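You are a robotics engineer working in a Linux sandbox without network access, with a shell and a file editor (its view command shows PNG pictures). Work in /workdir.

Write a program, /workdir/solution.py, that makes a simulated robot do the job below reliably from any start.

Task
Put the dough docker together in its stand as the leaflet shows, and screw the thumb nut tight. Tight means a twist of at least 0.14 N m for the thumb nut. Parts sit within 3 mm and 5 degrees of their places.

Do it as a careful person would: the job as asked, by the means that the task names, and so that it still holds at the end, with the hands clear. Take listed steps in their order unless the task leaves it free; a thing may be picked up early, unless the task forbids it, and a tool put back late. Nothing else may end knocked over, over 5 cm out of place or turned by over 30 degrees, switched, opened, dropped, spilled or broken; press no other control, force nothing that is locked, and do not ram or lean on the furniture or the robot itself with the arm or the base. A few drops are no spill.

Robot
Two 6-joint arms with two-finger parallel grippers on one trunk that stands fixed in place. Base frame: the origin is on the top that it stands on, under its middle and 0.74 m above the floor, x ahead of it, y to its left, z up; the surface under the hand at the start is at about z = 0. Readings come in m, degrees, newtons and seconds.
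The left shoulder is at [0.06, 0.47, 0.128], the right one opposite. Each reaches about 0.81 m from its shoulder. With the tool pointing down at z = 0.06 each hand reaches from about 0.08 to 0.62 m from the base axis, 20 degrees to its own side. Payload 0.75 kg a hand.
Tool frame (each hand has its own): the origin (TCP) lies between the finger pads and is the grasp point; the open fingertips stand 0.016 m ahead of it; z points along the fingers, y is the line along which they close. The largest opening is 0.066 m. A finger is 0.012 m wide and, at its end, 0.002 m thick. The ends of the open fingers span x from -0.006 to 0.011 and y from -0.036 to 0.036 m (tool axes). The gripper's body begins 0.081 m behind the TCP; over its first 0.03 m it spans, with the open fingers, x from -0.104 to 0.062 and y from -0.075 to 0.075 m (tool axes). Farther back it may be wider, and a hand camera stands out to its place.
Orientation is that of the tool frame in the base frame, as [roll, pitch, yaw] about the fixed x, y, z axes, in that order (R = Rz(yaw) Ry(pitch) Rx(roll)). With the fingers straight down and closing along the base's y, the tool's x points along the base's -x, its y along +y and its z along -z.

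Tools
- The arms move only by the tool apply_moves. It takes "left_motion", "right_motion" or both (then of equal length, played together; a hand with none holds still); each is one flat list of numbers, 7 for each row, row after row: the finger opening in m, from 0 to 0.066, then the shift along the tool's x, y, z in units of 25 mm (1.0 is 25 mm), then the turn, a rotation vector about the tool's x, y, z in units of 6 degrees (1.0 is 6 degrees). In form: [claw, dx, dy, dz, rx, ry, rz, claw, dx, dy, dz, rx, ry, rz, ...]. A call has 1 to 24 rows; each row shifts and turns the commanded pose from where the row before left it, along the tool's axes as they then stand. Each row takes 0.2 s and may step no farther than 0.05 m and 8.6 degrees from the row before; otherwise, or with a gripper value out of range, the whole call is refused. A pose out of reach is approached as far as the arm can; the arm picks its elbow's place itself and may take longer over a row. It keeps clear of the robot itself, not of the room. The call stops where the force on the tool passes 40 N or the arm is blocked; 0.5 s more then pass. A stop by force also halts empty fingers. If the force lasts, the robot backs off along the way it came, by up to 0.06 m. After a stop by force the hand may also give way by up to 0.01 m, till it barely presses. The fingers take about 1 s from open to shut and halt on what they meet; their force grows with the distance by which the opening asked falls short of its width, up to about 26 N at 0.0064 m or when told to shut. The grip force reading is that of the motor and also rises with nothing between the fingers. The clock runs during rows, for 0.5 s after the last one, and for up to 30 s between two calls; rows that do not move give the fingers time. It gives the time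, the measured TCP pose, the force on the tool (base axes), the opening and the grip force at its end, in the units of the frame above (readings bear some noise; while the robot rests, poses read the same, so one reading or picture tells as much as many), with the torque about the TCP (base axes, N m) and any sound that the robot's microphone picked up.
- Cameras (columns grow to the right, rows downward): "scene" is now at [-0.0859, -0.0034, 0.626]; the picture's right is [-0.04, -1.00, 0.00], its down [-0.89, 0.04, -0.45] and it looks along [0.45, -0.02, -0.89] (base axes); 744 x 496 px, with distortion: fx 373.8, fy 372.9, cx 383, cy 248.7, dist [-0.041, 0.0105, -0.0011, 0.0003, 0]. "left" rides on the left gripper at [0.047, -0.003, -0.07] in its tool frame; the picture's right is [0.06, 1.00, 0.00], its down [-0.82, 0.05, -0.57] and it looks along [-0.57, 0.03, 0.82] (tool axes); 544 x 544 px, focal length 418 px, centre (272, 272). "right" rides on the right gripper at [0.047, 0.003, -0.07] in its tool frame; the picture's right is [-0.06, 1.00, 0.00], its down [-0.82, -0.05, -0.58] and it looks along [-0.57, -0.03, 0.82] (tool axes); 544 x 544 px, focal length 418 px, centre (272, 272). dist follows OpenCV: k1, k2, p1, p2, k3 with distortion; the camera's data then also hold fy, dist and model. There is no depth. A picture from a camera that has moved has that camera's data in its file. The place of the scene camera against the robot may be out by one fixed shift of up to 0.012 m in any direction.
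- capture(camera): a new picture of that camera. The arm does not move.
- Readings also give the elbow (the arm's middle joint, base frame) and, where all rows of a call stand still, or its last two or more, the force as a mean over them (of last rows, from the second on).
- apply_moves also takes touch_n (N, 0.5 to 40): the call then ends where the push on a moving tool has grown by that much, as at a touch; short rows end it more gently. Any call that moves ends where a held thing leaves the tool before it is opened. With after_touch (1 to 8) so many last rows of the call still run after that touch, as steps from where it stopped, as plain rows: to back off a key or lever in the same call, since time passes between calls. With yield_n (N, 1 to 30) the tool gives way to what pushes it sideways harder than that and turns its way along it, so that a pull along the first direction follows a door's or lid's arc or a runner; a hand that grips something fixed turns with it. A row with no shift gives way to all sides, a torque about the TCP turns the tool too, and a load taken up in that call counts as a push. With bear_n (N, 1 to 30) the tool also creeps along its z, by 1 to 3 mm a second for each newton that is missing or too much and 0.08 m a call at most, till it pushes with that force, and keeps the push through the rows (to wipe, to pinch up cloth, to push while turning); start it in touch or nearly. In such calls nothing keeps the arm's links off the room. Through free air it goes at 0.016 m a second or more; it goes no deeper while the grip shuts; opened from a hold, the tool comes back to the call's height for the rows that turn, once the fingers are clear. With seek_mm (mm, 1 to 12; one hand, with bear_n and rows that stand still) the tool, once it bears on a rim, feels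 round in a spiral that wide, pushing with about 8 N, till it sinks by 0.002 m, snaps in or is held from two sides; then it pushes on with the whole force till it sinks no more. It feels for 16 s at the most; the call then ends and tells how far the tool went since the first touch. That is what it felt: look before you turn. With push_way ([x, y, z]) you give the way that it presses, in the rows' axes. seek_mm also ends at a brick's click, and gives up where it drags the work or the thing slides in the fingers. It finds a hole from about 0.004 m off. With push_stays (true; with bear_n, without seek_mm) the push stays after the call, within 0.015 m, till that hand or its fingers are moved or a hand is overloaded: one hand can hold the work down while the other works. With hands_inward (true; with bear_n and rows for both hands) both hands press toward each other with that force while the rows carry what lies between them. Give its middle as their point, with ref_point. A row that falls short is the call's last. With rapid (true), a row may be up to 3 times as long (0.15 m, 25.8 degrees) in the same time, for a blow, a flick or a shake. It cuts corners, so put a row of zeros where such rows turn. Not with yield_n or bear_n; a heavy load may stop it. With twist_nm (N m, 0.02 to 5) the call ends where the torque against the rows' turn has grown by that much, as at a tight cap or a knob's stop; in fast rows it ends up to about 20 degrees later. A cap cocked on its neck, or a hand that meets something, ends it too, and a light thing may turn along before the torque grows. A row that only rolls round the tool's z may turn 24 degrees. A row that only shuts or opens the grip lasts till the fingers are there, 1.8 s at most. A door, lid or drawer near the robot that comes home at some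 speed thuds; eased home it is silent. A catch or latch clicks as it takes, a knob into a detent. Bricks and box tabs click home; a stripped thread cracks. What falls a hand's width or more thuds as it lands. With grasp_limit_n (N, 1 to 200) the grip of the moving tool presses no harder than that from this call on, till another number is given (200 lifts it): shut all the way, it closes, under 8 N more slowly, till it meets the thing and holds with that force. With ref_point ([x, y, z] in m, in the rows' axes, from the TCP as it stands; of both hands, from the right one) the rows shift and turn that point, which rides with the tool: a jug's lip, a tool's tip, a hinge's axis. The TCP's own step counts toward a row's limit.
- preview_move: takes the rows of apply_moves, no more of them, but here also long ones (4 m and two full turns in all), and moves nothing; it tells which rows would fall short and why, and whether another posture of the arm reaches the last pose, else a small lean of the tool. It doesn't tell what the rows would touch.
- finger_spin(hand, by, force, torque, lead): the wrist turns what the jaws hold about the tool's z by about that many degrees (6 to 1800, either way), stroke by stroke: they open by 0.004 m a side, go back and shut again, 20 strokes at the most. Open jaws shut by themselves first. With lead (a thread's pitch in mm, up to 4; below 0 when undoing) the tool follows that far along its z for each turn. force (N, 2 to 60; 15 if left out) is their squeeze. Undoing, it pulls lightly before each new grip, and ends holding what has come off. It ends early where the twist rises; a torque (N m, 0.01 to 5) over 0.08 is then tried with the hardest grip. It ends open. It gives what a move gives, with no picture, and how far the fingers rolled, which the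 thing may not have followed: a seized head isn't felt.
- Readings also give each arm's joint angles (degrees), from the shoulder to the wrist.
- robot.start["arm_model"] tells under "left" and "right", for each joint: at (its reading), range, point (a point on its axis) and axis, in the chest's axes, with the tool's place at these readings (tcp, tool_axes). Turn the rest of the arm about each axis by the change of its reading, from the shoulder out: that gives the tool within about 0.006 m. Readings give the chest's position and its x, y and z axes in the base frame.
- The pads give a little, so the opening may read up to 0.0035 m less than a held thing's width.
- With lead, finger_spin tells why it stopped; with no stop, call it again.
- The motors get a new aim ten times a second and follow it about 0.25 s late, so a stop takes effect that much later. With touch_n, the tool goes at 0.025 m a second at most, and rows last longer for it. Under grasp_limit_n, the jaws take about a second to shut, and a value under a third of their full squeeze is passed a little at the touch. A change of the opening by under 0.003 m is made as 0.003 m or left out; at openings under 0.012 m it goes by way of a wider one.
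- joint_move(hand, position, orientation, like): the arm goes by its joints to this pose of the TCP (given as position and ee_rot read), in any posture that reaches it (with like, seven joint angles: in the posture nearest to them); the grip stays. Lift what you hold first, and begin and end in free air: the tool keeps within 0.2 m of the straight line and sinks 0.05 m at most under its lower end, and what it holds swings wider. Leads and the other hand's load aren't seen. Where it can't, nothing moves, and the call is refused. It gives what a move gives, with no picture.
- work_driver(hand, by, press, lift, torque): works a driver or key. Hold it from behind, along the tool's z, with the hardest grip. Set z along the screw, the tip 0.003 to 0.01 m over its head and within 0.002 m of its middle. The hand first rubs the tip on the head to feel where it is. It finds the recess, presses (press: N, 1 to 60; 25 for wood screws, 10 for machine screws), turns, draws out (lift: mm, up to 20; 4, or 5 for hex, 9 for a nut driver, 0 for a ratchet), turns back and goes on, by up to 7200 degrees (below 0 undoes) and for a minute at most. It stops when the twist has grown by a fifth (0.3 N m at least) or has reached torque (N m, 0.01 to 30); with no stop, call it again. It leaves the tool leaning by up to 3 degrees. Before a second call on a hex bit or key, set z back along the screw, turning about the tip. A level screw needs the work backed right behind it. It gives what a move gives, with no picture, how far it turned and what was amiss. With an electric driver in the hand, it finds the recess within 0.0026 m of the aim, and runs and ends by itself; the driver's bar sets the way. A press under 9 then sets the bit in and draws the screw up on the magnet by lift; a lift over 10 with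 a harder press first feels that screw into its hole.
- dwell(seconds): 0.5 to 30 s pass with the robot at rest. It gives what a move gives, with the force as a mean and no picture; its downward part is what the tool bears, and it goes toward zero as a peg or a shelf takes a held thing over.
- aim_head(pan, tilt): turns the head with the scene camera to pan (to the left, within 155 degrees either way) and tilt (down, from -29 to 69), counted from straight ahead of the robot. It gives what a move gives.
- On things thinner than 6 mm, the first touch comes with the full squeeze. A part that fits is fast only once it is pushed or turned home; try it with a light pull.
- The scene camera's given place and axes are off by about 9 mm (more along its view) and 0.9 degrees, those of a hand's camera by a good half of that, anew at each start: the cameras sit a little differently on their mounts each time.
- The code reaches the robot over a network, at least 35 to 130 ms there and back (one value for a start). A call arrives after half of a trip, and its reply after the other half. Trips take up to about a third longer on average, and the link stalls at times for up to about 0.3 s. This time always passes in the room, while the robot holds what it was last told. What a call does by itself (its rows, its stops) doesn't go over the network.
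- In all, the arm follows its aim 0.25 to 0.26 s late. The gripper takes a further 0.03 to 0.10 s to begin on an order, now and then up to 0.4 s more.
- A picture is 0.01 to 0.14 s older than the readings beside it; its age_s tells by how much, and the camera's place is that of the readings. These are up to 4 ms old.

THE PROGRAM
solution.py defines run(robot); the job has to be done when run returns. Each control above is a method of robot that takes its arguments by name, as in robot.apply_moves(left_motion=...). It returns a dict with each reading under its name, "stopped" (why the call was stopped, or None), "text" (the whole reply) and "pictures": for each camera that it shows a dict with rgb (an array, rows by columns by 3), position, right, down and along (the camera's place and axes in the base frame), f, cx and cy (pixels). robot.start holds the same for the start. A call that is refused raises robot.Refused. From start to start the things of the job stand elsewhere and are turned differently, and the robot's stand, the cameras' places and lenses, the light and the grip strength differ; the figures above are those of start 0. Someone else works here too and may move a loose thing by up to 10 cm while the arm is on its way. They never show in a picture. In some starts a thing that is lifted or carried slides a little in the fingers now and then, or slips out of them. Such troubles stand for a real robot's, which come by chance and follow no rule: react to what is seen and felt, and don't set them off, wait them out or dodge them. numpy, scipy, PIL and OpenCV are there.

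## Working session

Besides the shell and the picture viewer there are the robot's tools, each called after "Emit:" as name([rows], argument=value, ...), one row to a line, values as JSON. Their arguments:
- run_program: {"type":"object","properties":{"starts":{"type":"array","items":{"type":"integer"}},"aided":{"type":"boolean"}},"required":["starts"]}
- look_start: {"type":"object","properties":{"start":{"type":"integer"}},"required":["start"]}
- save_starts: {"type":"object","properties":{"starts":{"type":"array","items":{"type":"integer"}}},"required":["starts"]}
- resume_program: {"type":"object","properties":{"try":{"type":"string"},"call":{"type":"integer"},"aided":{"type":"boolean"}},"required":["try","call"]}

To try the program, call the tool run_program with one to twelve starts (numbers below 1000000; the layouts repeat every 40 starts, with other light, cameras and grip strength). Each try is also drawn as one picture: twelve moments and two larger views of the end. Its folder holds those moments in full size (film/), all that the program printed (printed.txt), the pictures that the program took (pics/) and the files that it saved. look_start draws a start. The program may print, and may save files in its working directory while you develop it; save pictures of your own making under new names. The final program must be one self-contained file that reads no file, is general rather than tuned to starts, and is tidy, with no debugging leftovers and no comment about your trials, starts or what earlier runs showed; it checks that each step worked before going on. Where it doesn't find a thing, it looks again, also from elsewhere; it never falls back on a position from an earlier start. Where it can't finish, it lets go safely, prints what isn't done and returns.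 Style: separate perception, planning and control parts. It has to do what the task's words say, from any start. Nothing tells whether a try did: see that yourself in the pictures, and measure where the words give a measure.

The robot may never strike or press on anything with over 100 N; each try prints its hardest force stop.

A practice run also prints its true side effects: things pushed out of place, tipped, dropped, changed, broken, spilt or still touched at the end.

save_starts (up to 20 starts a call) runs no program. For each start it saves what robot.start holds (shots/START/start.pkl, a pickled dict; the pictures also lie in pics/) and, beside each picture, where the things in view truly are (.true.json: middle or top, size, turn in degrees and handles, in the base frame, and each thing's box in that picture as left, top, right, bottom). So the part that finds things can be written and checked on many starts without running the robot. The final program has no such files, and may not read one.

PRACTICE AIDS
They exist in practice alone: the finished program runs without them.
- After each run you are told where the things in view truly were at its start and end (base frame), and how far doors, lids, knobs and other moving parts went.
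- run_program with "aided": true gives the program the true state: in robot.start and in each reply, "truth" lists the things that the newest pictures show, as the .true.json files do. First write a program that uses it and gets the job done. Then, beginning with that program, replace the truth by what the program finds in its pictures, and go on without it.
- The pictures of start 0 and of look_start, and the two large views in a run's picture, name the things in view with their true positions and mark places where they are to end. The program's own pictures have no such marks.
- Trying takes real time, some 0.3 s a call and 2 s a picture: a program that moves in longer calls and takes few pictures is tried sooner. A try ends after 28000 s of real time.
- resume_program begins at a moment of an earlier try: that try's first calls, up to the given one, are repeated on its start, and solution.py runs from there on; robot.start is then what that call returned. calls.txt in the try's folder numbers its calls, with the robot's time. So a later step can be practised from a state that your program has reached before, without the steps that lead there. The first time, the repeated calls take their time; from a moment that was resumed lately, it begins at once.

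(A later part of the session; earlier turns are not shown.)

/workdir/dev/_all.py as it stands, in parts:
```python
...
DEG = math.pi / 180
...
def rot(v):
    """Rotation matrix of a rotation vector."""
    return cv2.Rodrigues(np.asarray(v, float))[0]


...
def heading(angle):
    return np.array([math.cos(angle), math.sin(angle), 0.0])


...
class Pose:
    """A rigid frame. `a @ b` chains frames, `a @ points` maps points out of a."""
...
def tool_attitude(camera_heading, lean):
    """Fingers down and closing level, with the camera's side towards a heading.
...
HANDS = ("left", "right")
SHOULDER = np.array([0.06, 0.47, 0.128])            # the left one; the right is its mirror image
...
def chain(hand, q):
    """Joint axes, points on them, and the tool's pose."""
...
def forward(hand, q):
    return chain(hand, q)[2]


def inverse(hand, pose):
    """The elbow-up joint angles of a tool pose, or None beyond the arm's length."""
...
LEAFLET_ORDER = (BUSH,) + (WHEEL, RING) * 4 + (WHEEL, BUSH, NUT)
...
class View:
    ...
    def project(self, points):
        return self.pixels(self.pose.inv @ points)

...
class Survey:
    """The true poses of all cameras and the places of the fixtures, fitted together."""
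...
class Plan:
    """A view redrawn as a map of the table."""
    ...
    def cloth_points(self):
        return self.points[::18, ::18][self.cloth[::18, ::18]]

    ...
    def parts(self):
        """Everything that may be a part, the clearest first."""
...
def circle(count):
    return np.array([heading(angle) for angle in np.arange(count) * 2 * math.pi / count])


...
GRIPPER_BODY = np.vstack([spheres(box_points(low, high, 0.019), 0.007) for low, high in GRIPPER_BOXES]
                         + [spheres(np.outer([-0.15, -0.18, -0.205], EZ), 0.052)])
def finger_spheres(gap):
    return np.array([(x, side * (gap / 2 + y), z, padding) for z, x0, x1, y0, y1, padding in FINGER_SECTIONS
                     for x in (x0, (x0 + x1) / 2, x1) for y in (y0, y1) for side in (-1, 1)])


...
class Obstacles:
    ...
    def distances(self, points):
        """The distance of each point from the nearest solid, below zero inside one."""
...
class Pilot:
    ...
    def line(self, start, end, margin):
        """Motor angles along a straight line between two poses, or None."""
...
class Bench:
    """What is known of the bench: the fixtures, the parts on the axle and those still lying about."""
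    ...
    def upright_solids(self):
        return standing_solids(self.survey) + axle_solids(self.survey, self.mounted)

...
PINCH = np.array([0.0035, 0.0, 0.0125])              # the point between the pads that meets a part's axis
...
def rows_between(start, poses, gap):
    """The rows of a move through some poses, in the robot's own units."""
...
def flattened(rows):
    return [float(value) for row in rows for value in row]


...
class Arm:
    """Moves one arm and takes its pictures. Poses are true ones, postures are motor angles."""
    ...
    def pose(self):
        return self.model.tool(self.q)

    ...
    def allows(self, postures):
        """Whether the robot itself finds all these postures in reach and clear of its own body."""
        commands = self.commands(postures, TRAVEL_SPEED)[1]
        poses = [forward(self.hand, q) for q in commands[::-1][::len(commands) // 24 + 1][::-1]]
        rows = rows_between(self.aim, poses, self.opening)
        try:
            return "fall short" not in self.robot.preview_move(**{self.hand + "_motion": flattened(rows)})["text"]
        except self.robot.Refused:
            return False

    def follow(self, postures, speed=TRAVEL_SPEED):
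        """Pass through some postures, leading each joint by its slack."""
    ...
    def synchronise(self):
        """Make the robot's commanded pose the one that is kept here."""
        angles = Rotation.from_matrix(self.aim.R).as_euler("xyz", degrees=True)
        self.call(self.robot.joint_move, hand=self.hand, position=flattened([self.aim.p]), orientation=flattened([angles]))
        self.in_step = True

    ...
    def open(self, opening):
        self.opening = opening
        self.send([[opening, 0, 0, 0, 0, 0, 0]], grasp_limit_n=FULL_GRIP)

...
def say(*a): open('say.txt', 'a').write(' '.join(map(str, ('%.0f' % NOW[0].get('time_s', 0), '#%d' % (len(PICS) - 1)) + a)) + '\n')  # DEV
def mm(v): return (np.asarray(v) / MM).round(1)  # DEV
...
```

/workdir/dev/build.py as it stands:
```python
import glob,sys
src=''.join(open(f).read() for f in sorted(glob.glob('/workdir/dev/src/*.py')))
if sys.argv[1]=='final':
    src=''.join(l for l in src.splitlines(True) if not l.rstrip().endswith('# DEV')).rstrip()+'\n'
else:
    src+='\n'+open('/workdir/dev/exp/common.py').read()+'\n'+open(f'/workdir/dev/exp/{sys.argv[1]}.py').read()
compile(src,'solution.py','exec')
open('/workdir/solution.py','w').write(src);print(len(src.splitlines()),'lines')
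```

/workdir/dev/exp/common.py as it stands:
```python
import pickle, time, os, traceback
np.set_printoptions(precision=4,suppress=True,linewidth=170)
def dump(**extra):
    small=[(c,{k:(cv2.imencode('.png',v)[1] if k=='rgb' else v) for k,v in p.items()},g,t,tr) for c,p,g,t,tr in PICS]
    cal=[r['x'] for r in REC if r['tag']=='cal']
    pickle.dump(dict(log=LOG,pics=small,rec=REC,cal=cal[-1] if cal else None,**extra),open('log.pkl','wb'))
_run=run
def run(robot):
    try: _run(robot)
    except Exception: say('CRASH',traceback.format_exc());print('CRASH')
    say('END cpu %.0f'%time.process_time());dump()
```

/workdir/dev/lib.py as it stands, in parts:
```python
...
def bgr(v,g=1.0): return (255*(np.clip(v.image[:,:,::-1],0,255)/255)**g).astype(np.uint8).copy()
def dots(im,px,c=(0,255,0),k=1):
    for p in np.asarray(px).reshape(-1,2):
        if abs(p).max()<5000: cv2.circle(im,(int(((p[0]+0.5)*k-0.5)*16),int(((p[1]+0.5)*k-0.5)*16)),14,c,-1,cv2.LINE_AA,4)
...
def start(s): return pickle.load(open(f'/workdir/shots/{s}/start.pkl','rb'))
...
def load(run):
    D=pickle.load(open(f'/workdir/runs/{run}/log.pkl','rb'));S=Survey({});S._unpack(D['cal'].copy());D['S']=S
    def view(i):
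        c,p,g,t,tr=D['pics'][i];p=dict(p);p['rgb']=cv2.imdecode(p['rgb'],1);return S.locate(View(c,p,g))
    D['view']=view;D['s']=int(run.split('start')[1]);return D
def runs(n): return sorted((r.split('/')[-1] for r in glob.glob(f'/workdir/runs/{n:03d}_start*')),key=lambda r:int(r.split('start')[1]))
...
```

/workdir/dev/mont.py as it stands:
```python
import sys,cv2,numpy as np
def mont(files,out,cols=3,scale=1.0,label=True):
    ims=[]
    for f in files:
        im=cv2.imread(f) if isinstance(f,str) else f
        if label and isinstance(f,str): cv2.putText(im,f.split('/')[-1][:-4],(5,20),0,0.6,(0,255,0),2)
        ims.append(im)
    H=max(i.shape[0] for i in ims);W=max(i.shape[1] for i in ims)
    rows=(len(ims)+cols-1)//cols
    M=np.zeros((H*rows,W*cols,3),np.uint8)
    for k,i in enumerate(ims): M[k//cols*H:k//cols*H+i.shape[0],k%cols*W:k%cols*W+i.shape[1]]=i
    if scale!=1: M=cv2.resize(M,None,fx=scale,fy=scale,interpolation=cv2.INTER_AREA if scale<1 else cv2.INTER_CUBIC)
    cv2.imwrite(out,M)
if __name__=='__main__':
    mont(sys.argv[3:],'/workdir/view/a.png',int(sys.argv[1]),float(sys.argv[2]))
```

View /workdir/view/a.png

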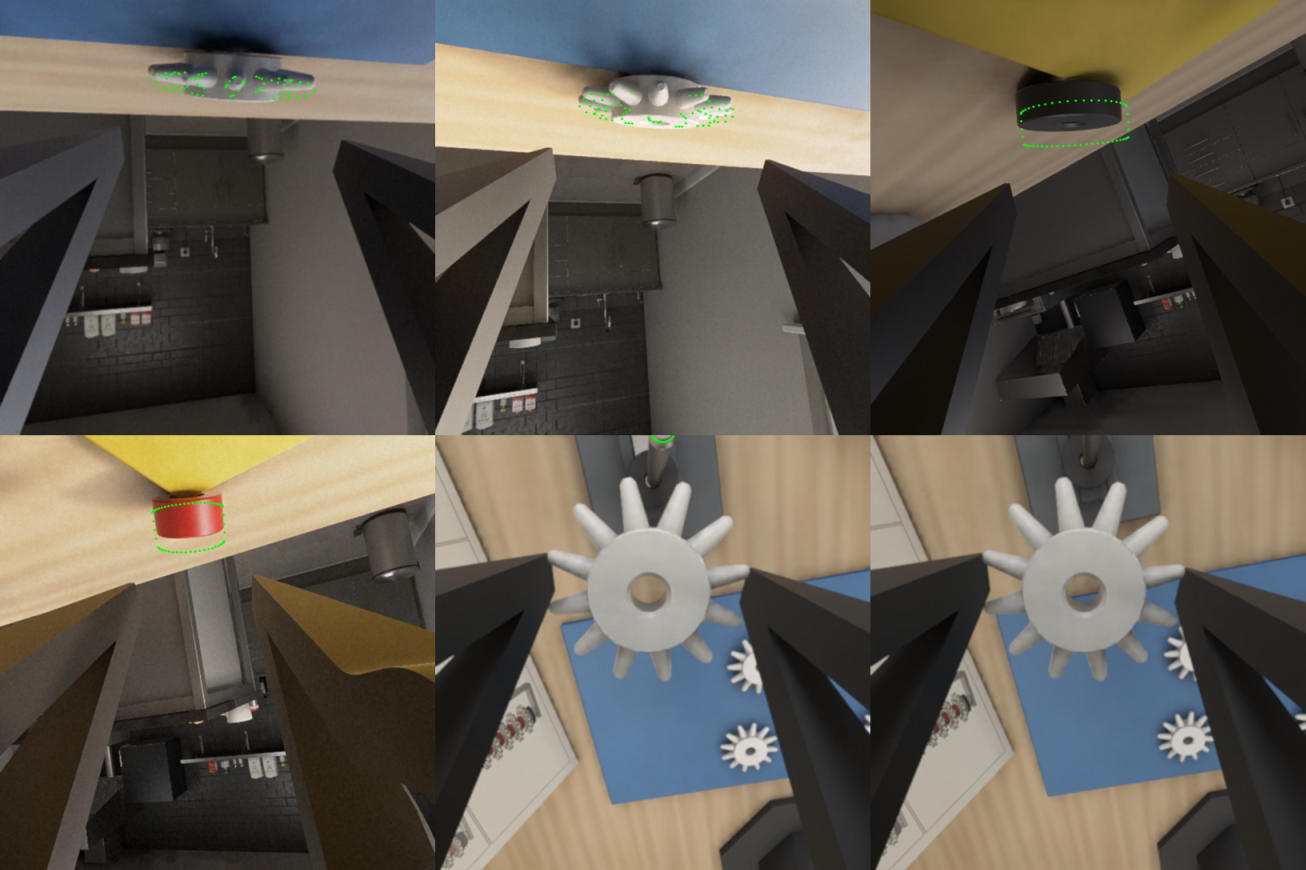

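```bash
cd /workdir/dev; cat > t16.py <<'E'
from lib import *
import _all
_all.say=print
ims=[]
for s,i in ((64,77),(75,88)):
    D=load(f'019_start{s}');v=D['view'](i);im=bgr(v);P=Plan(v)
    sp=P.parts()
    print(s,[(p.kind.name[:3],mm(p.pose.p[:2]),round(p.support,2)) for p in sp if p.support>0.08],D['S'].places)
    dots(im,v.project(P.cloth_points()),(255,0,255))
    ims.append(im[:400,100:700])
ims.append(cv2.imread(sorted(glob.glob('/workdir/runs/019_start71/film/*'))[-1])[:400,144:744])
ims.append(cv2.imread('/workdir/shots/31/pics/000_scene.png')[96:496,144:744])
mont(ims,'/workdir/view/a.png',2)
D=pickle.load(open('/workdir/runs/019_start71/log.pkl','rb'))
for l in D['log'][-4:]: print(l[0],l[1],(l[2]/DEG).round(),(l[3]/DEG).round(),(l[5]/DEG).round())
E
python3 t16.py; ls ../runs/019_start71/film; tail -5 ../runs/019_start71/calls.txt; grep -E "fixture" ../runs/019_start{64,75}/say.txt
```

```text
64 [('spa', array([263.,  16.]), 0.65), ('pin', array([168.5, 145. ]), 0.64), ('spa', array([  54.5, -269. ]), 0.57), ('pin', array([246.5, 109. ]), 0.48), ('end', array([ 120.5, -206. ]), 0.33), ('thu', array([384.5, -26. ]), 0.27), ('end', array([ 383. , -174.5]), 0.24), ('end', array([383. , -90.5]), 0.19), ('thu', array([ 117.5, -353. ]), 0.15), ('spa', array([ 434. , -438.5]), 0.14), ('pin', array([233. ,  23.5]), 0.14), ('spa', array([ 348.5, -428. ]), 0.14), ('end', array([384.5,  79. ]), 0.13), ('end', array([ 459.5, -164. ]), 0.12), ('pin', array([-154., -410.]), 0.12), ('pin', array([ 354.5, -186.5]), 0.12), ('pin', array([  23. , -507.5]), 0.11), ('end', array([ -77.5, -560. ]), 0.11), ('end', array([386., 118.]), 0.1), ('pin', array([  96.5, -477.5]), 0.1), ('pin', array([360.5, 112. ]), 0.1), ('pin', array([ 84.5, 478. ]), 0.1), ('spa', array([ 378.5,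 -431. ]), 0.09), ('end', array([242. , -18.5]), 0.08), ('pin', array([ 434., -461.]), 0.08), ('pin', array([359. , -57.5]), 0.08)] {'blue': array([0.167 , 0.1913, 0.0002]), 'yellow': array([ 0.172 , -0.2823, -0.0262]), 'stand': array([ 0.2175, -0.0586, -0.0028]), 'leaflet': array([ 0.3423,  0.007 , -0.0169])}
75 [('spa', array([ 164., -206.]), 0.59), ('spa', array([266.,  16.]), 0.57), ('pin', array([192.5, 113.5]), 0.53), ('pin', array([281., 142.]), 0.48), ('end', array([  63.5, -209. ]), 0.37), ('thu', array([395., -59.]), 0.26), ('end', array([ 405.5, -210.5]), 0.23), ('end', array([ 399.5, -125. ]), 0.18), ('thu', array([ 237.5, -197. ]), 0.18), ('pin', array([ 105.5, -476. ]), 0.17), ('pin', array([   0.5, -417.5]), 0.17), ('pin', array([  38. , -537.5]), 0.14), ('spa', array([ 446., -434.]), 0.14), ('end', array([384.5,  44.5]), 0.14), ('pin', array([236. ,  23.5]), 0.14), ('pin', array([ 375.5, -221. ]), 0.13), ('spa', array([ 360.5, -423.5]), 0.11), ('end', array([245., -20.]), 0.11), ('pin', array([ 137., -530.]), 0.11), ('end', array([384.5,  83.5]), 0.1), ('pin', array([359. ,  62.5]), 0.1), ('pin', array([369.5, -90.5]), 0.1), ('end', array([ 264.5, -179. ]), 0.09), ('pin', array([ 87.5, 479.5]), 0.08), ('pin', array([ -76. , -396.5]), 0.08), ('pin', array([-142. , -405.5]), 0.08)] {'blue': array([0.1688, 0.1921, 0.0136]), 'yellow': array([ 0.1641, -0.2892,  0.0108]), 'stand': array([ 0.2228, -0.0571,  0.0119]), 'leaflet': array([ 0.3491, -0.0263,  0.0677])}
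right 80.8 [ 49. -21. 133.   3.  72.  28.] [ -7. -11. 125.  34.  96.  47.] [ -7. -11. 125.  34.  97.  47.]
right 84.6 [ -8. -11. 124.  34.  97.  47.] [ 22. -42. 135.  22.  75. 119.] [ 22. -42. 135.  22.  75. 119.]
right 89.5 [ 22. -42. 135.  22.  75. 119.] [ 66.  17.  77.  21.  72. 122.] [ 67.  16.  78.  21.  71. 123.]
right 98.8 [ 71. -58. 141.  18.  81. 133.] [ 35. -12.  94.   0.  98.   0.] [ 35. -12.  94.   0.  98.   0.]
00_0s.png
01_12s.png
02_17s.png
03_29s.png
04_34s.png
05_49s.png
06_55s.png
07_67s.png
08_73s.png
09_86s.png
10_91s.png
11_99s.png
74 90.8 s capture
75 91.0 s preview_move
76 94.8 s apply_moves
77 95.0 s preview_move
78 98.8 s apply_moves
../runs/019_start75/say.txt:296 #51 fixture moved blue [ 0.0044 -0.0024 -0.0084] 171 160
```

View /workdir/view/a.png

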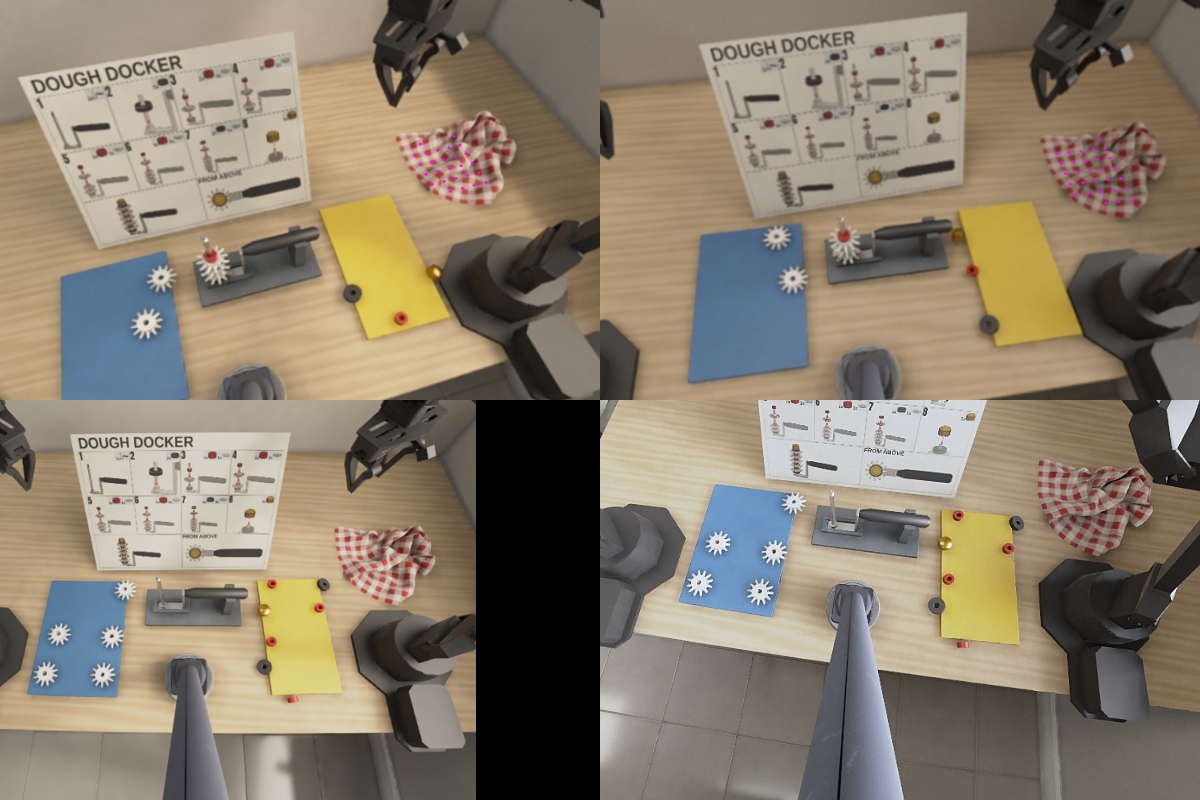

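```bash
cd /workdir/dev; grep -E "=====|SETB" ../runs/019_start64/say.txt | head -9 | cut -c1-100; cat > t17.py <<'E'
from lib import *
D=load('019_start64');v=D['view'](77);B=Bench(D['S']);B.mounted=list(LEAFLET_ORDER[:7])
print(v.pose.p)
for pt in ([.1685,.145,.014],[.2465,.109,.014]):
    for so in B.upright_solids():
        d=Obstacles([so]).distances(np.linspace(pt,v.pose.p,120)).min()
        if d<0.02: print(pt,so[0].p,so[1],so[2],d)
E
python3 t17.py;  python3 - <<'E'
import pickle,numpy as np,glob
np.set_printoptions(precision=0,suppress=True,linewidth=150)
# how far back q2 went without being blocked, by q1
for h in ('left','right'):
    Q=[]
    for f in glob.glob('/workdir/runs/01[289]_*/log.pkl'):
        D=pickle.load(open(f,'rb'))
        Q+=[np.degrees(l[5]) for l in D['log'] if l[0]==h]
    Q=np.array(Q)
    for a in range(-20,76,12):
        m=(Q[:,0]>=a)&(Q[:,0]<a+12)
        if m.any(): print(h,a,m.sum(),Q[m,1].min().round(),end=' | ')
    print()
E
```

```text
95 #19 ===== 0 end bush [ 270.5 -230.    14. ] s0.63 loose 12
161 #28 ===== 1 pin wheel [213.5 239.5  14. ] s0.60 loose 11
209 #37 ===== 2 spacer ring [ 266.  -354.5   14. ] s0.50 loose 10
258 #45 ===== 3 pin wheel [107. 259.  14.] s0.52 loose 9
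314 #53 ===== 4 spacer ring [ 219.5 -228.5   14. ] s0.59 loose 8
366 #61 ===== 5 pin wheel [ 80. 145.  14.] s0.64 loose 7
411 #69 ===== 6 spacer ring [  60.5 -228.5   14. ] s0.62 loose 6
458 #77 ===== 7 pin wheel [ 434. -461.   14.] s0.03 loose 5
466 #79 SETBACK there is no pin wheel where one seemed to lie
[-0.0898 -0.0241  0.6301]
[0.1685, 0.145, 0.014] [0.  0.  0.3] [0.  0.  0.3] 0.032 -0.002966970230700715
[0.2465, 0.109, 0.014] [0.  0.  0.3] [0.  0.  0.3] 0.032 -0.021285389973009723
left -20 14 -36.0 | left -8 4 -12.0 | left 4 3 19.0 | left 16 10 -44.0 | left 28 265 -49.0 | left 40 115 -50.0 | left 52 526 -63.0 | left 64 1556 -62.0 | 
right -20 6 -32.0 | right -8 13 -16.0 | right 4 4 -26.0 | right 16 37 -49.0 | right 28 215 -40.0 | right 40 140 -51.0 | right 52 224 -53.0 | right 64 1642 -58.0 | 
```

```bash
cd /workdir/dev; cat > exp/e5.py <<'E'
def run(robot):
    rng=np.random.default_rng(int(abs(robot.start['left_position'][0])*1e4))
    S=Survey({});out=[]
    arms={h:Arm(robot,h,S) for h in HANDS}
    for h in ('left','right'):
        a=arms[h];a.follow([np.array([55,-12,92,0,100,0])*DEG]);a.synchronise()
        n=0
        while n<(450 if h=='left' else 150):
            p=np.array([rng.uniform(-0.07,0.15),rng.uniform(0.2,0.38)*(1 if h=='left' else -1),rng.uniform(0.012,0.07)])
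            az=rng.uniform(0,2*math.pi);lean=rng.uniform(15,72)*DEG
            R=rot(heading(az)*lean)@tool_attitude(rng.uniform(0,2*math.pi),0)
            if abs(R[2,1])>0.45: continue
            q=inverse(h,Pose(p-R@PINCH,R))
            if q is None or not(np.all(q>np.array([20,-50,25,-170,5,-175])*DEG) and np.all(q<np.array([76,68,179,170,130,175])*DEG)) or q[2]<135*DEG: continue
            n+=1
            q1=q.copy();q1[1]=-15*DEG;q1[2]=100*DEG
            path=[a.q+(q1-a.q)*s for s in np.linspace(0.1,1,10)]+[q1+(q-q1)*s for s in np.linspace(0,1,13)[1:]]
            rows=rows_between(a.aim,[forward(h,x) for x in path],0.05)
            try: t=robot.preview_move(**{h+'_motion':flattened(rows)})['text']
            except robot.Refused as e: t='REF '+str(e)
            out.append((h,q,t))
    pickle.dump((out,robot.start['arm_model']),open('prev.pkl','wb'))
E
python3 build.py e5
```

```text
2062 lines
```

Emit:
run_program(starts=[40,64], aided=true)

```text
start 40: the program ran to its end; ended at 54 s after 604 calls; force stops 0; side effects: none; picture: runs/020_start40/film.png
truly, at the start (base frame, m): end bush middle [0.09, -0.158, 0.009], turned 36.0 degrees; pin wheel middle [-0.022, 0.212, 0.013], turned 72.0 degrees; spacer ring middle [0.133, -0.214, 0.013], turned -12.0 degrees; pin wheel middle [-0.008, 0.302, 0.014], turned 21.0 degrees; spacer ring middle [0.054, -0.313, 0.013], turned -81.0 degrees; pin wheel middle [0.069, 0.164, 0.014], turned 89.0 degrees; spacer ring middle [0.199, -0.312, 0.013], turned 81.0 degrees; pin wheel middle [0.162, 0.287, 0.014], turned -90.0 degrees; spacer ring middle [-0.021, -0.308, 0.01], turned -62.0 degrees; pin wheel middle [0.203, 0.159, 0.014], turned -170.0 degrees; end bush middle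 [0.073, -0.22, 0.013], turned 73.0 degrees; thumb nut middle [0.008, -0.171, 0.017], turned -114.0 degrees; dough docker leaflet middle [0.389, 0.037, 0.133], turned -87.0 degrees; docker handle middle [0.167, -0.024, 0.084], turned -90.0 degrees; docker stand middle [0.167, -0.01, 0.045], turned -90.0 degrees; yellow parts board middle [0.12, -0.243, 0.004], turned -91.0 degrees
truly, at the end (base frame, m): end bush middle [0.09, -0.158, 0.009], turned 36.0 degrees; pin wheel middle [-0.022, 0.212, 0.013], turned 72.0 degrees; spacer ring middle [0.133, -0.214, 0.013], turned -12.0 degrees; pin wheel middle [-0.008, 0.302, 0.014], turned 21.0 degrees; spacer ring middle [0.054, -0.313, 0.013], turned -81.0 degrees; pin wheel middle [0.069, 0.164, 0.014], turned 89.0 degrees; spacer ring middle [0.199, -0.312, 0.013], turned 81.0 degrees; pin wheel middle [0.162, 0.287, 0.014], turned -90.0 degrees; spacer ring middle [-0.021, -0.308, 0.01], turned -62.0 degrees; pin wheel middle [0.203, 0.159, 0.014], turned -170.0 degrees; end bush middle [0.073, -0.22, 0.013], turned 73.0 degrees; thumb nut middle [0.008, -0.171, 0.017], turned -114.0 degrees; docker handle middle [0.167, -0.024, 0.084], turned -90.0 degrees; blue wheel board middle [0.117, 0.24, 0.004], turned -90.0 degrees; yellow parts board middle [0.12, -0.243, 0.004], turned -91.0 degrees; dough docker leaflet middle [0.389, 0.037, 0.133], turned -87.0 degrees

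start 64: the program ran to its end; ended at 43 s after 604 calls; force stops 0; side effects: none; picture: runs/020_start64/film.png
truly, at the start (base frame, m): end bush middle [0.122, -0.208, 0.013], turned 0.0 degrees; pin wheel middle [0.079, 0.143, 0.014], turned -90.0 degrees; spacer ring middle [0.267, -0.353, 0.013], turned -114.0 degrees; pin wheel middle [0.105, 0.254, 0.014], turned -112.0 degrees; spacer ring middle [0.219, -0.228, 0.013], turned 170.0 degrees; pin wheel middle [0.167, 0.143, 0.014], turned -90.0 degrees; spacer ring middle [0.056, -0.27, 0.013], turned 156.0 degrees; pin wheel middle [0.212, 0.237, 0.014], turned -90.0 degrees; spacer ring middle [0.062, -0.229, 0.013], turned 104.0 degrees; pin wheel middle [0.243, 0.108, 0.014], turned 152.0 degrees; end bush middle [0.272, -0.229, 0.013], turned -99.0 degrees; thumb nut middle [0.119, -0.365, 0.013], turned 90.0 degrees; docker handle middle [0.217, -0.075, 0.084], turned -90.0 degrees; yellow parts board middle [0.173, -0.282, 0.004], turned -91.0 degrees; docker stand middle [0.217, -0.06, 0.045], turned -90.0 degrees; dough docker leaflet middle [0.435, 0.005, 0.133], turned -91.0 degrees
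truly, at the end (base frame, m): end bush middle [0.122, -0.208, 0.013], turned 0.0 degrees; pin wheel middle [0.079, 0.143, 0.014], turned -90.0 degrees; spacer ring middle [0.267, -0.353, 0.013], turned -114.0 degrees; pin wheel middle [0.105, 0.254, 0.014], turned -112.0 degrees; spacer ring middle [0.219, -0.228, 0.013], turned 170.0 degrees; pin wheel middle [0.167, 0.143, 0.014], turned -90.0 degrees; spacer ring middle [0.056, -0.27, 0.013], turned 156.0 degrees; pin wheel middle [0.212, 0.237, 0.014], turned -90.0 degrees; spacer ring middle [0.062, -0.229, 0.013], turned 104.0 degrees; pin wheel middle [0.243, 0.108, 0.014], turned 152.0 degrees; end bush middle [0.272, -0.229, 0.013], turned -99.0 degrees; thumb nut middle [0.119, -0.365, 0.013], turned 90.0 degrees; docker handle middle [0.217, -0.075, 0.084], turned -90.0 degrees; blue wheel board middle [0.167, 0.19, 0.004], turned -90.0 degrees; yellow parts board middle [0.173, -0.282, 0.004], turned -91.0 degrees; docker stand middle [0.217, -0.06, 0.045], turned -90.0 degrees
```

```bash
cd /workdir/dev; cat > t18.py <<'E'
from lib import *
import re,collections
O=[]
for r in runs(20): o,am=pickle.load(open(f'/workdir/runs/{r}/prev.pkl','rb'));O+=o
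print([j['range'] for j in am['left']['joints']] if 'joints' in am['left'] else am['left'].keys())
C=collections.Counter(re.sub(r'-?[\d.]+','N',t)[:260] for h,q,t in O)
for t,n in C.most_common(8): print(n,t)
print([t for h,q,t in O if 'fall short' in t][0])
E
python3 t18.py
```

```text
dict_keys(['at', 'range', 'point', 'axis', 'slides', 'tcp', 'tool_axes'])
658 every row is in reach
153 left hand would fall short: row N (row N: the arm would meet the robot's body; short by N m and N degrees; no clear posture reaches the last pose from here; it does with the tool turned by [N, N, N] degrees about the base axes)
117 left hand would fall short: row N, N (row N: the arm would meet the robot's body; short by N m and N degrees; no clear posture reaches the last pose from here)
81 left hand would fall short: row N (row N: the arm would meet the robot's body; short by N m and N degrees; no clear posture reaches the last pose from here)
42 right hand would fall short: row N (row N: the arm would meet the robot's body; short by N m and N degrees; no clear posture reaches the last pose from here; it does with the tool turned by [N, N, N] degrees about the base axes)
39 right hand would fall short: row N, N (row N: the arm would meet the robot's body; short by N m and N degrees; no clear posture reaches the last pose from here)
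35 right hand would fall short: row N (row N: the arm would meet the robot's body; short by N m and N degrees; no clear posture reaches the last pose from here)
32 left hand would fall short: row N, N, N (row N: the arm would meet the robot's body; short by N m and N degrees; no clear posture reaches the last pose from here)
left hand would fall short: row 21, 22 (row 21: the arm would meet the robot's body; short by 0.02 m and 3.0 degrees; no clear posture reaches the last pose from here)
```

```bash
cd /workdir/dev; cat > t18.py <<'E'
from lib import *
import re,collections
O=[]
for r in runs(20): o,am=pickle.load(open(f'/workdir/runs/{r}/prev.pkl','rb'));O+=o
print(am['left']['range'])
im=np.full((900,1300,3),255,np.uint8)
def panel(x0,y0,xs,ys,xr,yr,cols,title):
    cv2.rectangle(im,(x0,y0),(x0+400,y0+400),(0,0,0),1);cv2.putText(im,title+f' x{xr} y{yr}',(x0,y0+418),0,0.42,(0,0,0),1)
    for k in range(1,10): cv2.line(im,(x0+40*k,y0),(x0+40*k,y0+400),(230,230,230));cv2.line(im,(x0,y0+40*k),(x0+400,y0+40*k),(230,230,230))
    for x,y,c in zip(xs,ys,cols): cv2.circle(im,(int(x0+400*(x-xr[0])/(xr[1]-xr[0])),int(y0+400-400*(y-yr[0])/(yr[1]-yr[0]))),2,c,-1)
Q=np.array([q for h,q,t in O]);bad=np.array(['fall short' in t for h,q,t in O])
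cols=[(0,0,255) if b else (0,160,0) for b in bad]
W=np.array([chain('left',q)[1][3] for q in Q]);T=[forward('left',q) for q in Q];rw=np.hypot(*(W-SHOULDER)[:,:2].T)
P=np.array([t.p for t in T]);X=np.array([t.R[2,0] for t in T]);Z=np.array([t.R[2,2] for t in T])
D=Q/DEG
panel(10,10,D[:,2],D[:,1],(130,180),(-50,50),cols,'q3,q2')
panel(440,10,rw,W[:,2],(0,0.3),(0.05,0.35),cols,'wrist r,z')
panel(870,10,D[:,0],rw,(30,80),(0,0.3),cols,'q1,wrist r')
panel(10,460,P[:,0],P[:,1],(-0.1,0.15),(0.15,0.4),cols,'tcp')
panel(440,460,X,P[:,2],(-1,1),(0,0.1),cols,'toolx.z, tcp z')
panel(870,460,D[:,5],D[:,2],(-180,180),(130,180),cols,'q6,q3')
cv2.imwrite('/workdir/view/a.png',im)
E
python3 t18.py
```

```text
[[-175.0, 175.0], [-104.0, 70.0], [0.0, 0.0], [2.0, 178.0], [-175.0, 175.0], [-105.0, 126.0], [-175.0, 175.0]]
```

View /workdir/view/a.png

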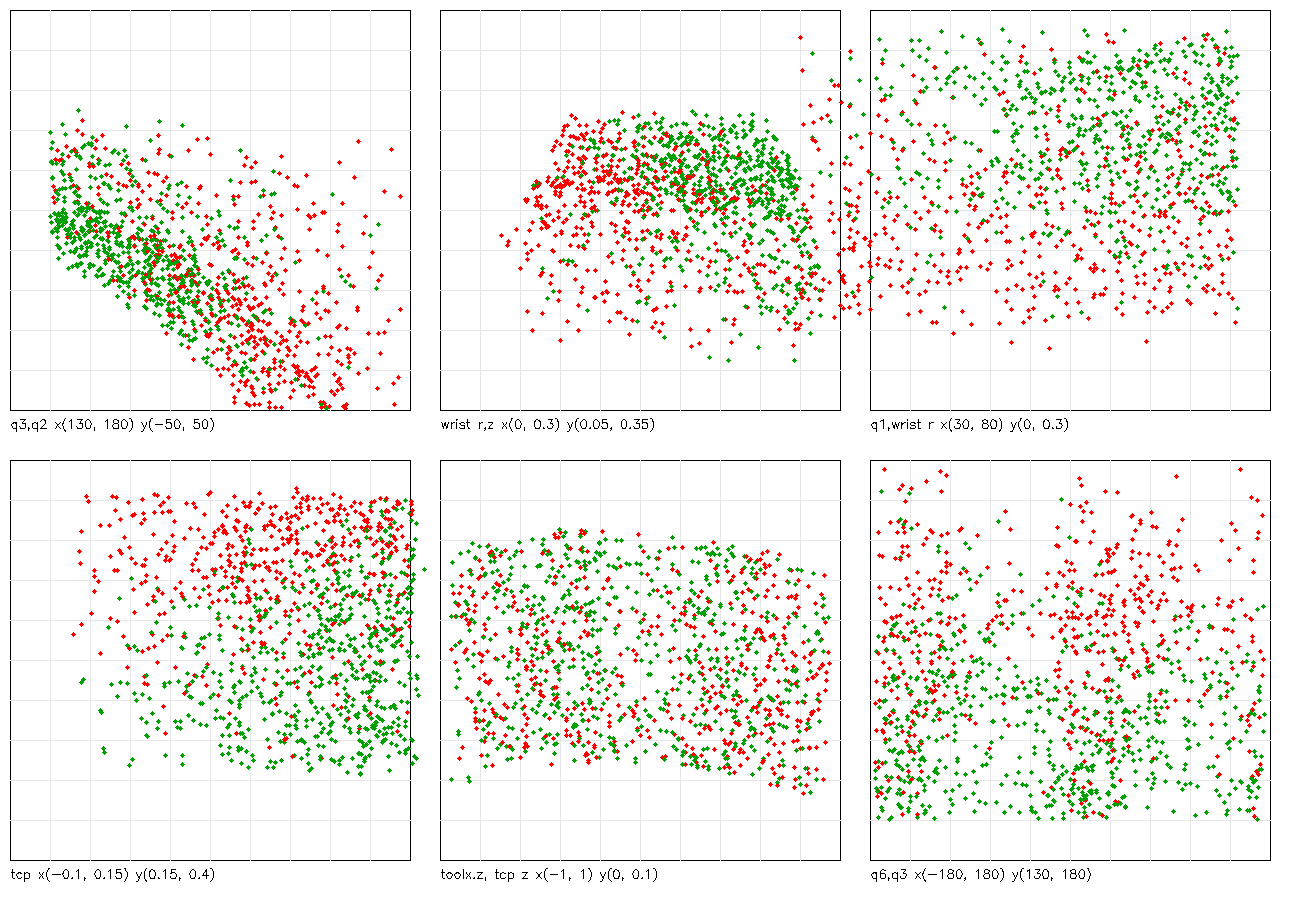

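```bash
cd /workdir/dev; cat > t19.py <<'E'
from lib import *
from scipy.optimize import minimize
O=[]
for r in runs(20): o,am=pickle.load(open(f'/workdir/runs/{r}/prev.pkl','rb'));O+=o
Q=np.array([q for h,q,t in O]);bad=np.array(['fall short' in t for h,q,t in O])
T=[forward('left',q) for q in Q];R=np.array([t.R for t in T]);P=np.array([t.p for t in T])
def best(f):
    ts=np.sort(f);e=[((f<t)!=bad).sum() for t in ts];return min(e),ts[np.argmin(e)]
def axisdist(pts,z0,z1):
    W=np.einsum('nij,kj->nki',R,pts)+P[:,None]
    r=np.hypot(W[...,0]-SHOULDER[0],W[...,1]-SHOULDER[1]);dz=np.maximum(0,np.maximum(z0-W[...,2],W[...,2]-z1))
    return np.hypot(r,dz)
balls=np.vstack([finger_spheres(0.05),GRIPPER_BODY])
for z1 in (0.05,0.1,0.13,0.17,0.22): print(z1,best((axisdist(balls[:,:3],0,z1)-balls[:,3]).min(1)))
# greedy spheres in the tool frame (mirror-symmetric in y)
G=np.array(list(itertools.product(np.arange(-0.12,0.09,0.015),np.arange(0,0.1,0.015),np.arange(-0.23,0.03,0.015))))
for z1 in (0.06,0.1,0.13):
    Dm=np.minimum(axisdist(G,0,z1),axisdist(G*(1,-1,1),0,z1));cover=np.zeros(len(Q),bool);print('z1',z1)
    for it in range(6):
        thr=np.sort(Dm[~bad],axis=0)[1];gain=((Dm<thr)&(bad&~cover)[:,None]).sum(0);k=gain.argmax();cover|=Dm[:,k]<thr[k]
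        print('  ',mm(G[k]),mm(thr[k]),gain[k],'left',(bad&~cover).sum())
E
python3 t19.py
```

```text
0.05 (np.int64(103), np.float64(0.10507853969017582))
0.1 (np.int64(138), np.float64(0.09163023820287487))
0.13 (np.int64(157), np.float64(0.08977080711151492))
0.17 (np.int64(179), np.float64(0.08946569561732491))
0.22 (np.int64(182), np.float64(0.08946569561732491))
z1 0.06
   [  0.  45. -50.] 125.9 327 left 215
   [-15.  45. -95.] 135.5 76 left 139
   [ 0. 45. 25.] 98.9 39 left 100
   [ -90.   30. -125.] 107.2 28 left 72
   [  0.   0. -65.] 141.9 11 left 61
   [  15.   75. -110.] 104.5 6 left 55
z1 0.1
   [  0.  45. -35.] 119.5 320 left 222
   [ -30.   15. -140.] 127.8 75 left 147
   [ 0. 45. 25.] 98.9 22 left 125
   [ -15.   60. -125.] 103.7 17 left 108
   [-120.   30. -155.] 76.6 13 left 95
   [  0.  15. -65.] 127.8 10 left 85
z1 0.13
   [  0.  45. -35.] 118.9 317 left 225
   [ -45.   45. -155.] 91.9 63 left 162
   [ 0. 45. 25.] 98.9 22 left 140
   [  15.   90. -140.] 64.9 18 left 122
   [-120.   30. -170.] 64.9 15 left 107
   [  0.   0. -80.] 124.6 13 left 94
```

```bash
cd /workdir/dev; cat > t19.py <<'E'
from lib import *
from scipy.optimize import differential_evolution
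O=[]
for r in runs(20): o,am=pickle.load(open(f'/workdir/runs/{r}/prev.pkl','rb'));O+=o
Q=np.array([q for h,q,t in O]);bad=np.array(['fall short' in t for h,q,t in O])
T=[forward('left',q) for q in Q];R=np.array([t.R for t in T]);P=np.array([t.p for t in T])
def world(pts): 
    W=np.einsum('nij,kj->nki',R,pts)+P[:,None];return np.hypot(W[...,0]-SHOULDER[0],W[...,1]-SHOULDER[1]),W[...,2],W
def cyl(r,z,R_,H):
    a,b=r-R_,z-H;return np.hypot(np.maximum(a,0),np.maximum(b,0))+np.minimum(np.maximum(a,b),0)
for gap in (0.05,0.066):
    F=finger_spheres(gap);rf,zf,_=world(F[:,:3]);rb,zb,_=world(GRIPPER_BODY[:,:3])
    def room(x):
        return np.minimum((np.minimum(cyl(rf,zf,x[0],x[1]),cyl(rf,zf,x[2],x[3]))-F[:,3]).min(1)-x[4],(np.minimum(cyl(rb,zb,x[0],x[1]),cyl(rb,zb,x[2],x[3]))-GRIPPER_BODY[:,3]).min(1)-x[5])
    def loss(x): return np.mean(1/(1+np.exp(np.clip(-room(x)*np.where(bad,1,-1)/0.002,-30,30))))
    res=differential_evolution(loss,[(0.06,0.12),(0,0.05),(0.03,0.1),(0.04,0.2),(0,0.04),(0,0.04)],maxiter=14,popsize=8,seed=1,polish=False)
    m=room(res.x);print(gap,mm(res.x),'missed',((m>0)&bad).sum(),'overcautious',((m<0)&~bad).sum())
w=(m>0.008)&bad
for q,t,mm_ in list(zip(Q[w],P[w],m[w]))[:14]: print((q/DEG).round(),mm(t),mm(mm_))
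E
timeout 550 python3 t19.py
```

```text
0.05 [69.2 40.9 73.5 65.9 38.2 24.6] missed 34 overcautious 36
0.066 [66.3 48.3 72.4 68.  34.3 24.2] missed 35 overcautious 33
[ 42. -17. 159.  72.  46.  61.] [118.7 232.1  58.1] 11.0
[ 31. -28. 161.  52.  47.  65.] [145.  283.9  57. ] 9.2
[ 28. -40. 157.  24.  66. 151.] [128.8 349.1  75.4] 8.6
[ 73. -26. 157.  22.  47. 165.] [ 55.8 299.9  34.9] 22.2
[ 54. -14. 155.  40.  48.  84.] [ 83.2 278.6  23. ] 10.5
[ 44.   2. 154.  62.  62.  61.] [ 66.4 247.3  34. ] 10.5
```

```bash
cd /workdir/dev; cat > ev.py <<'E'
import sys,glob,re
# one line per fetch
only=len(sys.argv)>2 and sys.argv[2]
for f in sorted(glob.glob(f'/workdir/runs/{int(sys.argv[1]):03d}_*/say.txt')):
    txt=open(f).read();last=None
    for blk in re.split(r'\n(?=\d+ #\d+ =====)',txt)[1:]:
        L=blk.split('\n');g=lambda k:[re.sub(r'\s+',' ',l.split(k,1)[1]).strip() for l in L if k in l]
        if only=='F' and not any('False' in x for x in g(' grasp ')): continue
        if only=='S' and not g('SETBACK'): continue
        ins=g('inspect');ex=g('expect');he=g(' held ');gap=g('  gap ')
        s='%s %s | %s %s | %s | ag %s | %s %s | %s | %s | %s'%(f.split('/')[-2][9:],L[0].split()[1],re.sub(r'\s+',' ',L[0].split('=====')[1]).split('] ')[0].strip()[:30],
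          ins[-1].split('tilt')[1][:4] if ins else '','',(g(' grasp ') or [''])[-1].replace('. ',' ')[:44],(g('again') or [''])[-1],gap[0].split()[0] if gap else '',
          ex[0].split('lean')[1].split(' s')[0].replace('roll','') if ex else '',he[0].replace('lean','').replace('roll','') if he else '',(g('lay down') or [''])[-1][-8:],'; '.join(x[-34:] for x in g('SETBACK'))) if True else ''
        key=s.split('|')[1]+s.split('|')[-1]
        if key!=last: print(s)
        last=key
E
sed -i "s/s='%s %s | %s %s | %s | ag %s | %s %s | %s | %s | %s'/s='%s %s | %s %s%s | %s | ag %s | %s %s | %s | %s | %s'/" ev.py; python3 ev.py 19 F | awk '!seen[$1 $6 $7 substr($0,length($0)-10)]++' | cut -c1-230
```

```text
40 #82 | 7 pin wheel [-25. 212.5 14.  26  | False 62.0 [ 67 3 144 61 66 -152.] | ag [ 0.9 -0.1 -0.8] s0.38 |   |  |  | in wheel is no longer where it was
44 #65 | 5 pin wheel [ 0.5 181. 14.  0 s | False 62.0 [ 71 -5 145 59 50 58.] | ag [0. 0.3 1.1] s0.81 | 51.5  41.3  -0.0 | p[ 2.8 -0.1 13.8]  40.9  -0.3 s0.77 gap 51.2 | ] tilt 0 | 
44 #78 | 6 spacer ring [ 29. -164. 14.  41  | False 31.0 [ 70 -7 147 63 42 96.] | ag [ 0.5 0.3 -1. ] s0.68 | 20.2  73.2  0.0 | p[ 1.8 -0. 14.2]  72.1  -0.1 s0.83 gap 19.5 |  tilt 30 | 
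44 #91 | 7 pin wheel [-11.5 293.5 14.  0 s | False 62.0 [ 71 -4 143 35 72 52.] | ag [-0.1 0.3 1.1] s0.80 | 17.8  40.4  11.1 |  |  | the fingers missed the pin wheel
47 #94 | 9 pin wheel [-26.5 251.5 14.  21  | False 62.0 [ 71 -14 156 58 54 -137.] | ag [-0.3 0.6 -0.1] s0.23 |   |  |  | in wheel is no longer where it was
50 #86 | 7 pin wheel [ 36.5 193. 14.  0 s | False 62.0 [ 68 -7 143 43 51 64.] | ag [-0.8 -0.3 -0.3] s0.65 | 51.4  32.6  0.6 | p[ 3.6 -0. 13.2]  33.7  0.2 s0.63 gap 51.2 | ] tilt 0 | 
50 #99 | 8 spacer ring [ 3.5 -317. 14.  36  | False 31.0 [ 74 -13 148 29 67 -6.] | ag [-0.3 -0.8 -0.4] s0.77 | 19.7  57.5  -0.3 | p[ 2.4 0. 13.8]  58.5  -0.4 s0.86 gap 19.1 |  tilt 15 | 
51 #74 | 6 spacer ring [ 146. -326. 14.  89  | False 31.0 [ 52 -33 156 9 51 -36.] | ag [-0.1 0.2 -0.3] s0.82 | 20.6  81.7  0.2 | p[ 3.9 -0.1 13.9]  81.6  0.2 s0.84 gap 19.9 |  tilt 30 | 
51 #99 | 8 spacer ring [ 5. -320. 14.  45  | False 31.0 [ 71 -20 152 30 66 -11.] | ag [-0.3 -0.3 -1.5] s0.66 | 20.6  56.9  -0.2 | p[ 3.8 0. 15. ]  57.1  0.3 s0.84 gap 19.9 |  tilt 15 | 
51 #112 | 9 pin wheel [-26.5 199. 14.  25  | False 62.0 [ 69 8 136 60 68 -144.] | ag [-0.4 0.3 -0.8] s0.29 |   |  |  | in wheel is no longer where it was
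53 #96 | 9 pin wheel [ -1. 242.5 14.  0 s | False 62.0 [ 68 -3 142 41 65 45.] | ag [-0.1 0.5 0.4] s0.84 | 51.7  41.0  0.1 | p[ 2.5 -0.1 12. ]  40.6  -0.6 s0.80 gap 51.2 | ] tilt 0 | 
53 #111 | 10 end bush [ -17.5 -162.5 14.  21  | False 42.0 [ 71 8 137 65 59 -120.] | ag [ 1.3 0.3 -0.8] s0.13 |   |  |  | end bush is no longer where it was
65 #185 | 7 pin wheel [ 11. 221.5 14.  0 s | False 62.0 [ 66 -2 141 46 63 41.] | ag [-0.1 -0.1 1.9] s0.66 | 51.3  41.3  0.1 | p[ 4.7 -0.1 14.3]  40.3  0.4 s0.70 gap 51.3 | ] tilt 0 | 
65 #198 | 8 spacer ring [ -35.5 -264.5 1  39  | False 31.0 [ 72 -9 151 50 61 44.] | ag [-0.4 0.1 -0.6] s0.84 | 20.5  81.3  -0.2 | p[ 1.2 -0. 12.2]  81.1  0.2 s0.82 gap 19.8 |  tilt 30 | 
66 #69 | 6 spacer ring [ -13. -302. 14.  45  | False 31.0 [ 70 -1 144 36 75 35.] | ag [-0.6 -0.4 -0.5] s0.79 | 20.4  89.4  -0.0 | p[ 0.2 -0.1 12.3]  88.6  -0.2 s0.78 gap 19.6 |  tilt 45 | 
66 #82 | 7 pin wheel [ 32. 187. 14.  0 s | False 62.0 [ 70 -9 144 50 46 71.] | ag [-0.3 0.8 0.6] s0.68 | 51.4  32.8  0.2 | p[ 4.1 -0. 13.7]  32.3  -0.5 s0.69 gap 51.1 | ] tilt 0 | 
66 #95 | 8 spacer ring [ -29.5 -179. 14  38  | False 31.0 [ 72 -1 147 72 54 -135.] | ag [ 0.6 -0.4 -0.4] s0.32 |   |  |  | cer ring is no longer where it was
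70 #243 | 1 pin wheel [ 24.5 215.5 14.  0 s | False 62.0 [ 67 -9 145 47 55 61.] | ag [-0.6 0.2 0.7] s0.65 | 51.6  33.6  -0.3 | p[ 2.5 0. 13. ]  33.7  -0.4 s0.66 gap 51.3 | ] tilt 0 | 
75 #46 | 3 pin wheel [ 39.5 242.5 14.  0 s | False 62.0 [ 63 -19 155 44 47 69.] | ag [-0.2 1.2 1.7] s0.68 | 51.5  32.7  -0.0 | p[ 4.1 0.1 12.2]  33.3  0.7 s0.65 gap 51.2 | ] tilt 0 | 
75 #67 | 5 pin wheel [ 23. 137.5 14.  17  | False 62.0 [ 70 8 130 49 56 48.] | ag [-0.8 -0.6 0.1] s0.78 | 51.5  57.2  0.1 | p[ 3.1 0.1 12.6]  57.8  0.0 s0.71 gap 51.2 |  tilt 15 | 
```

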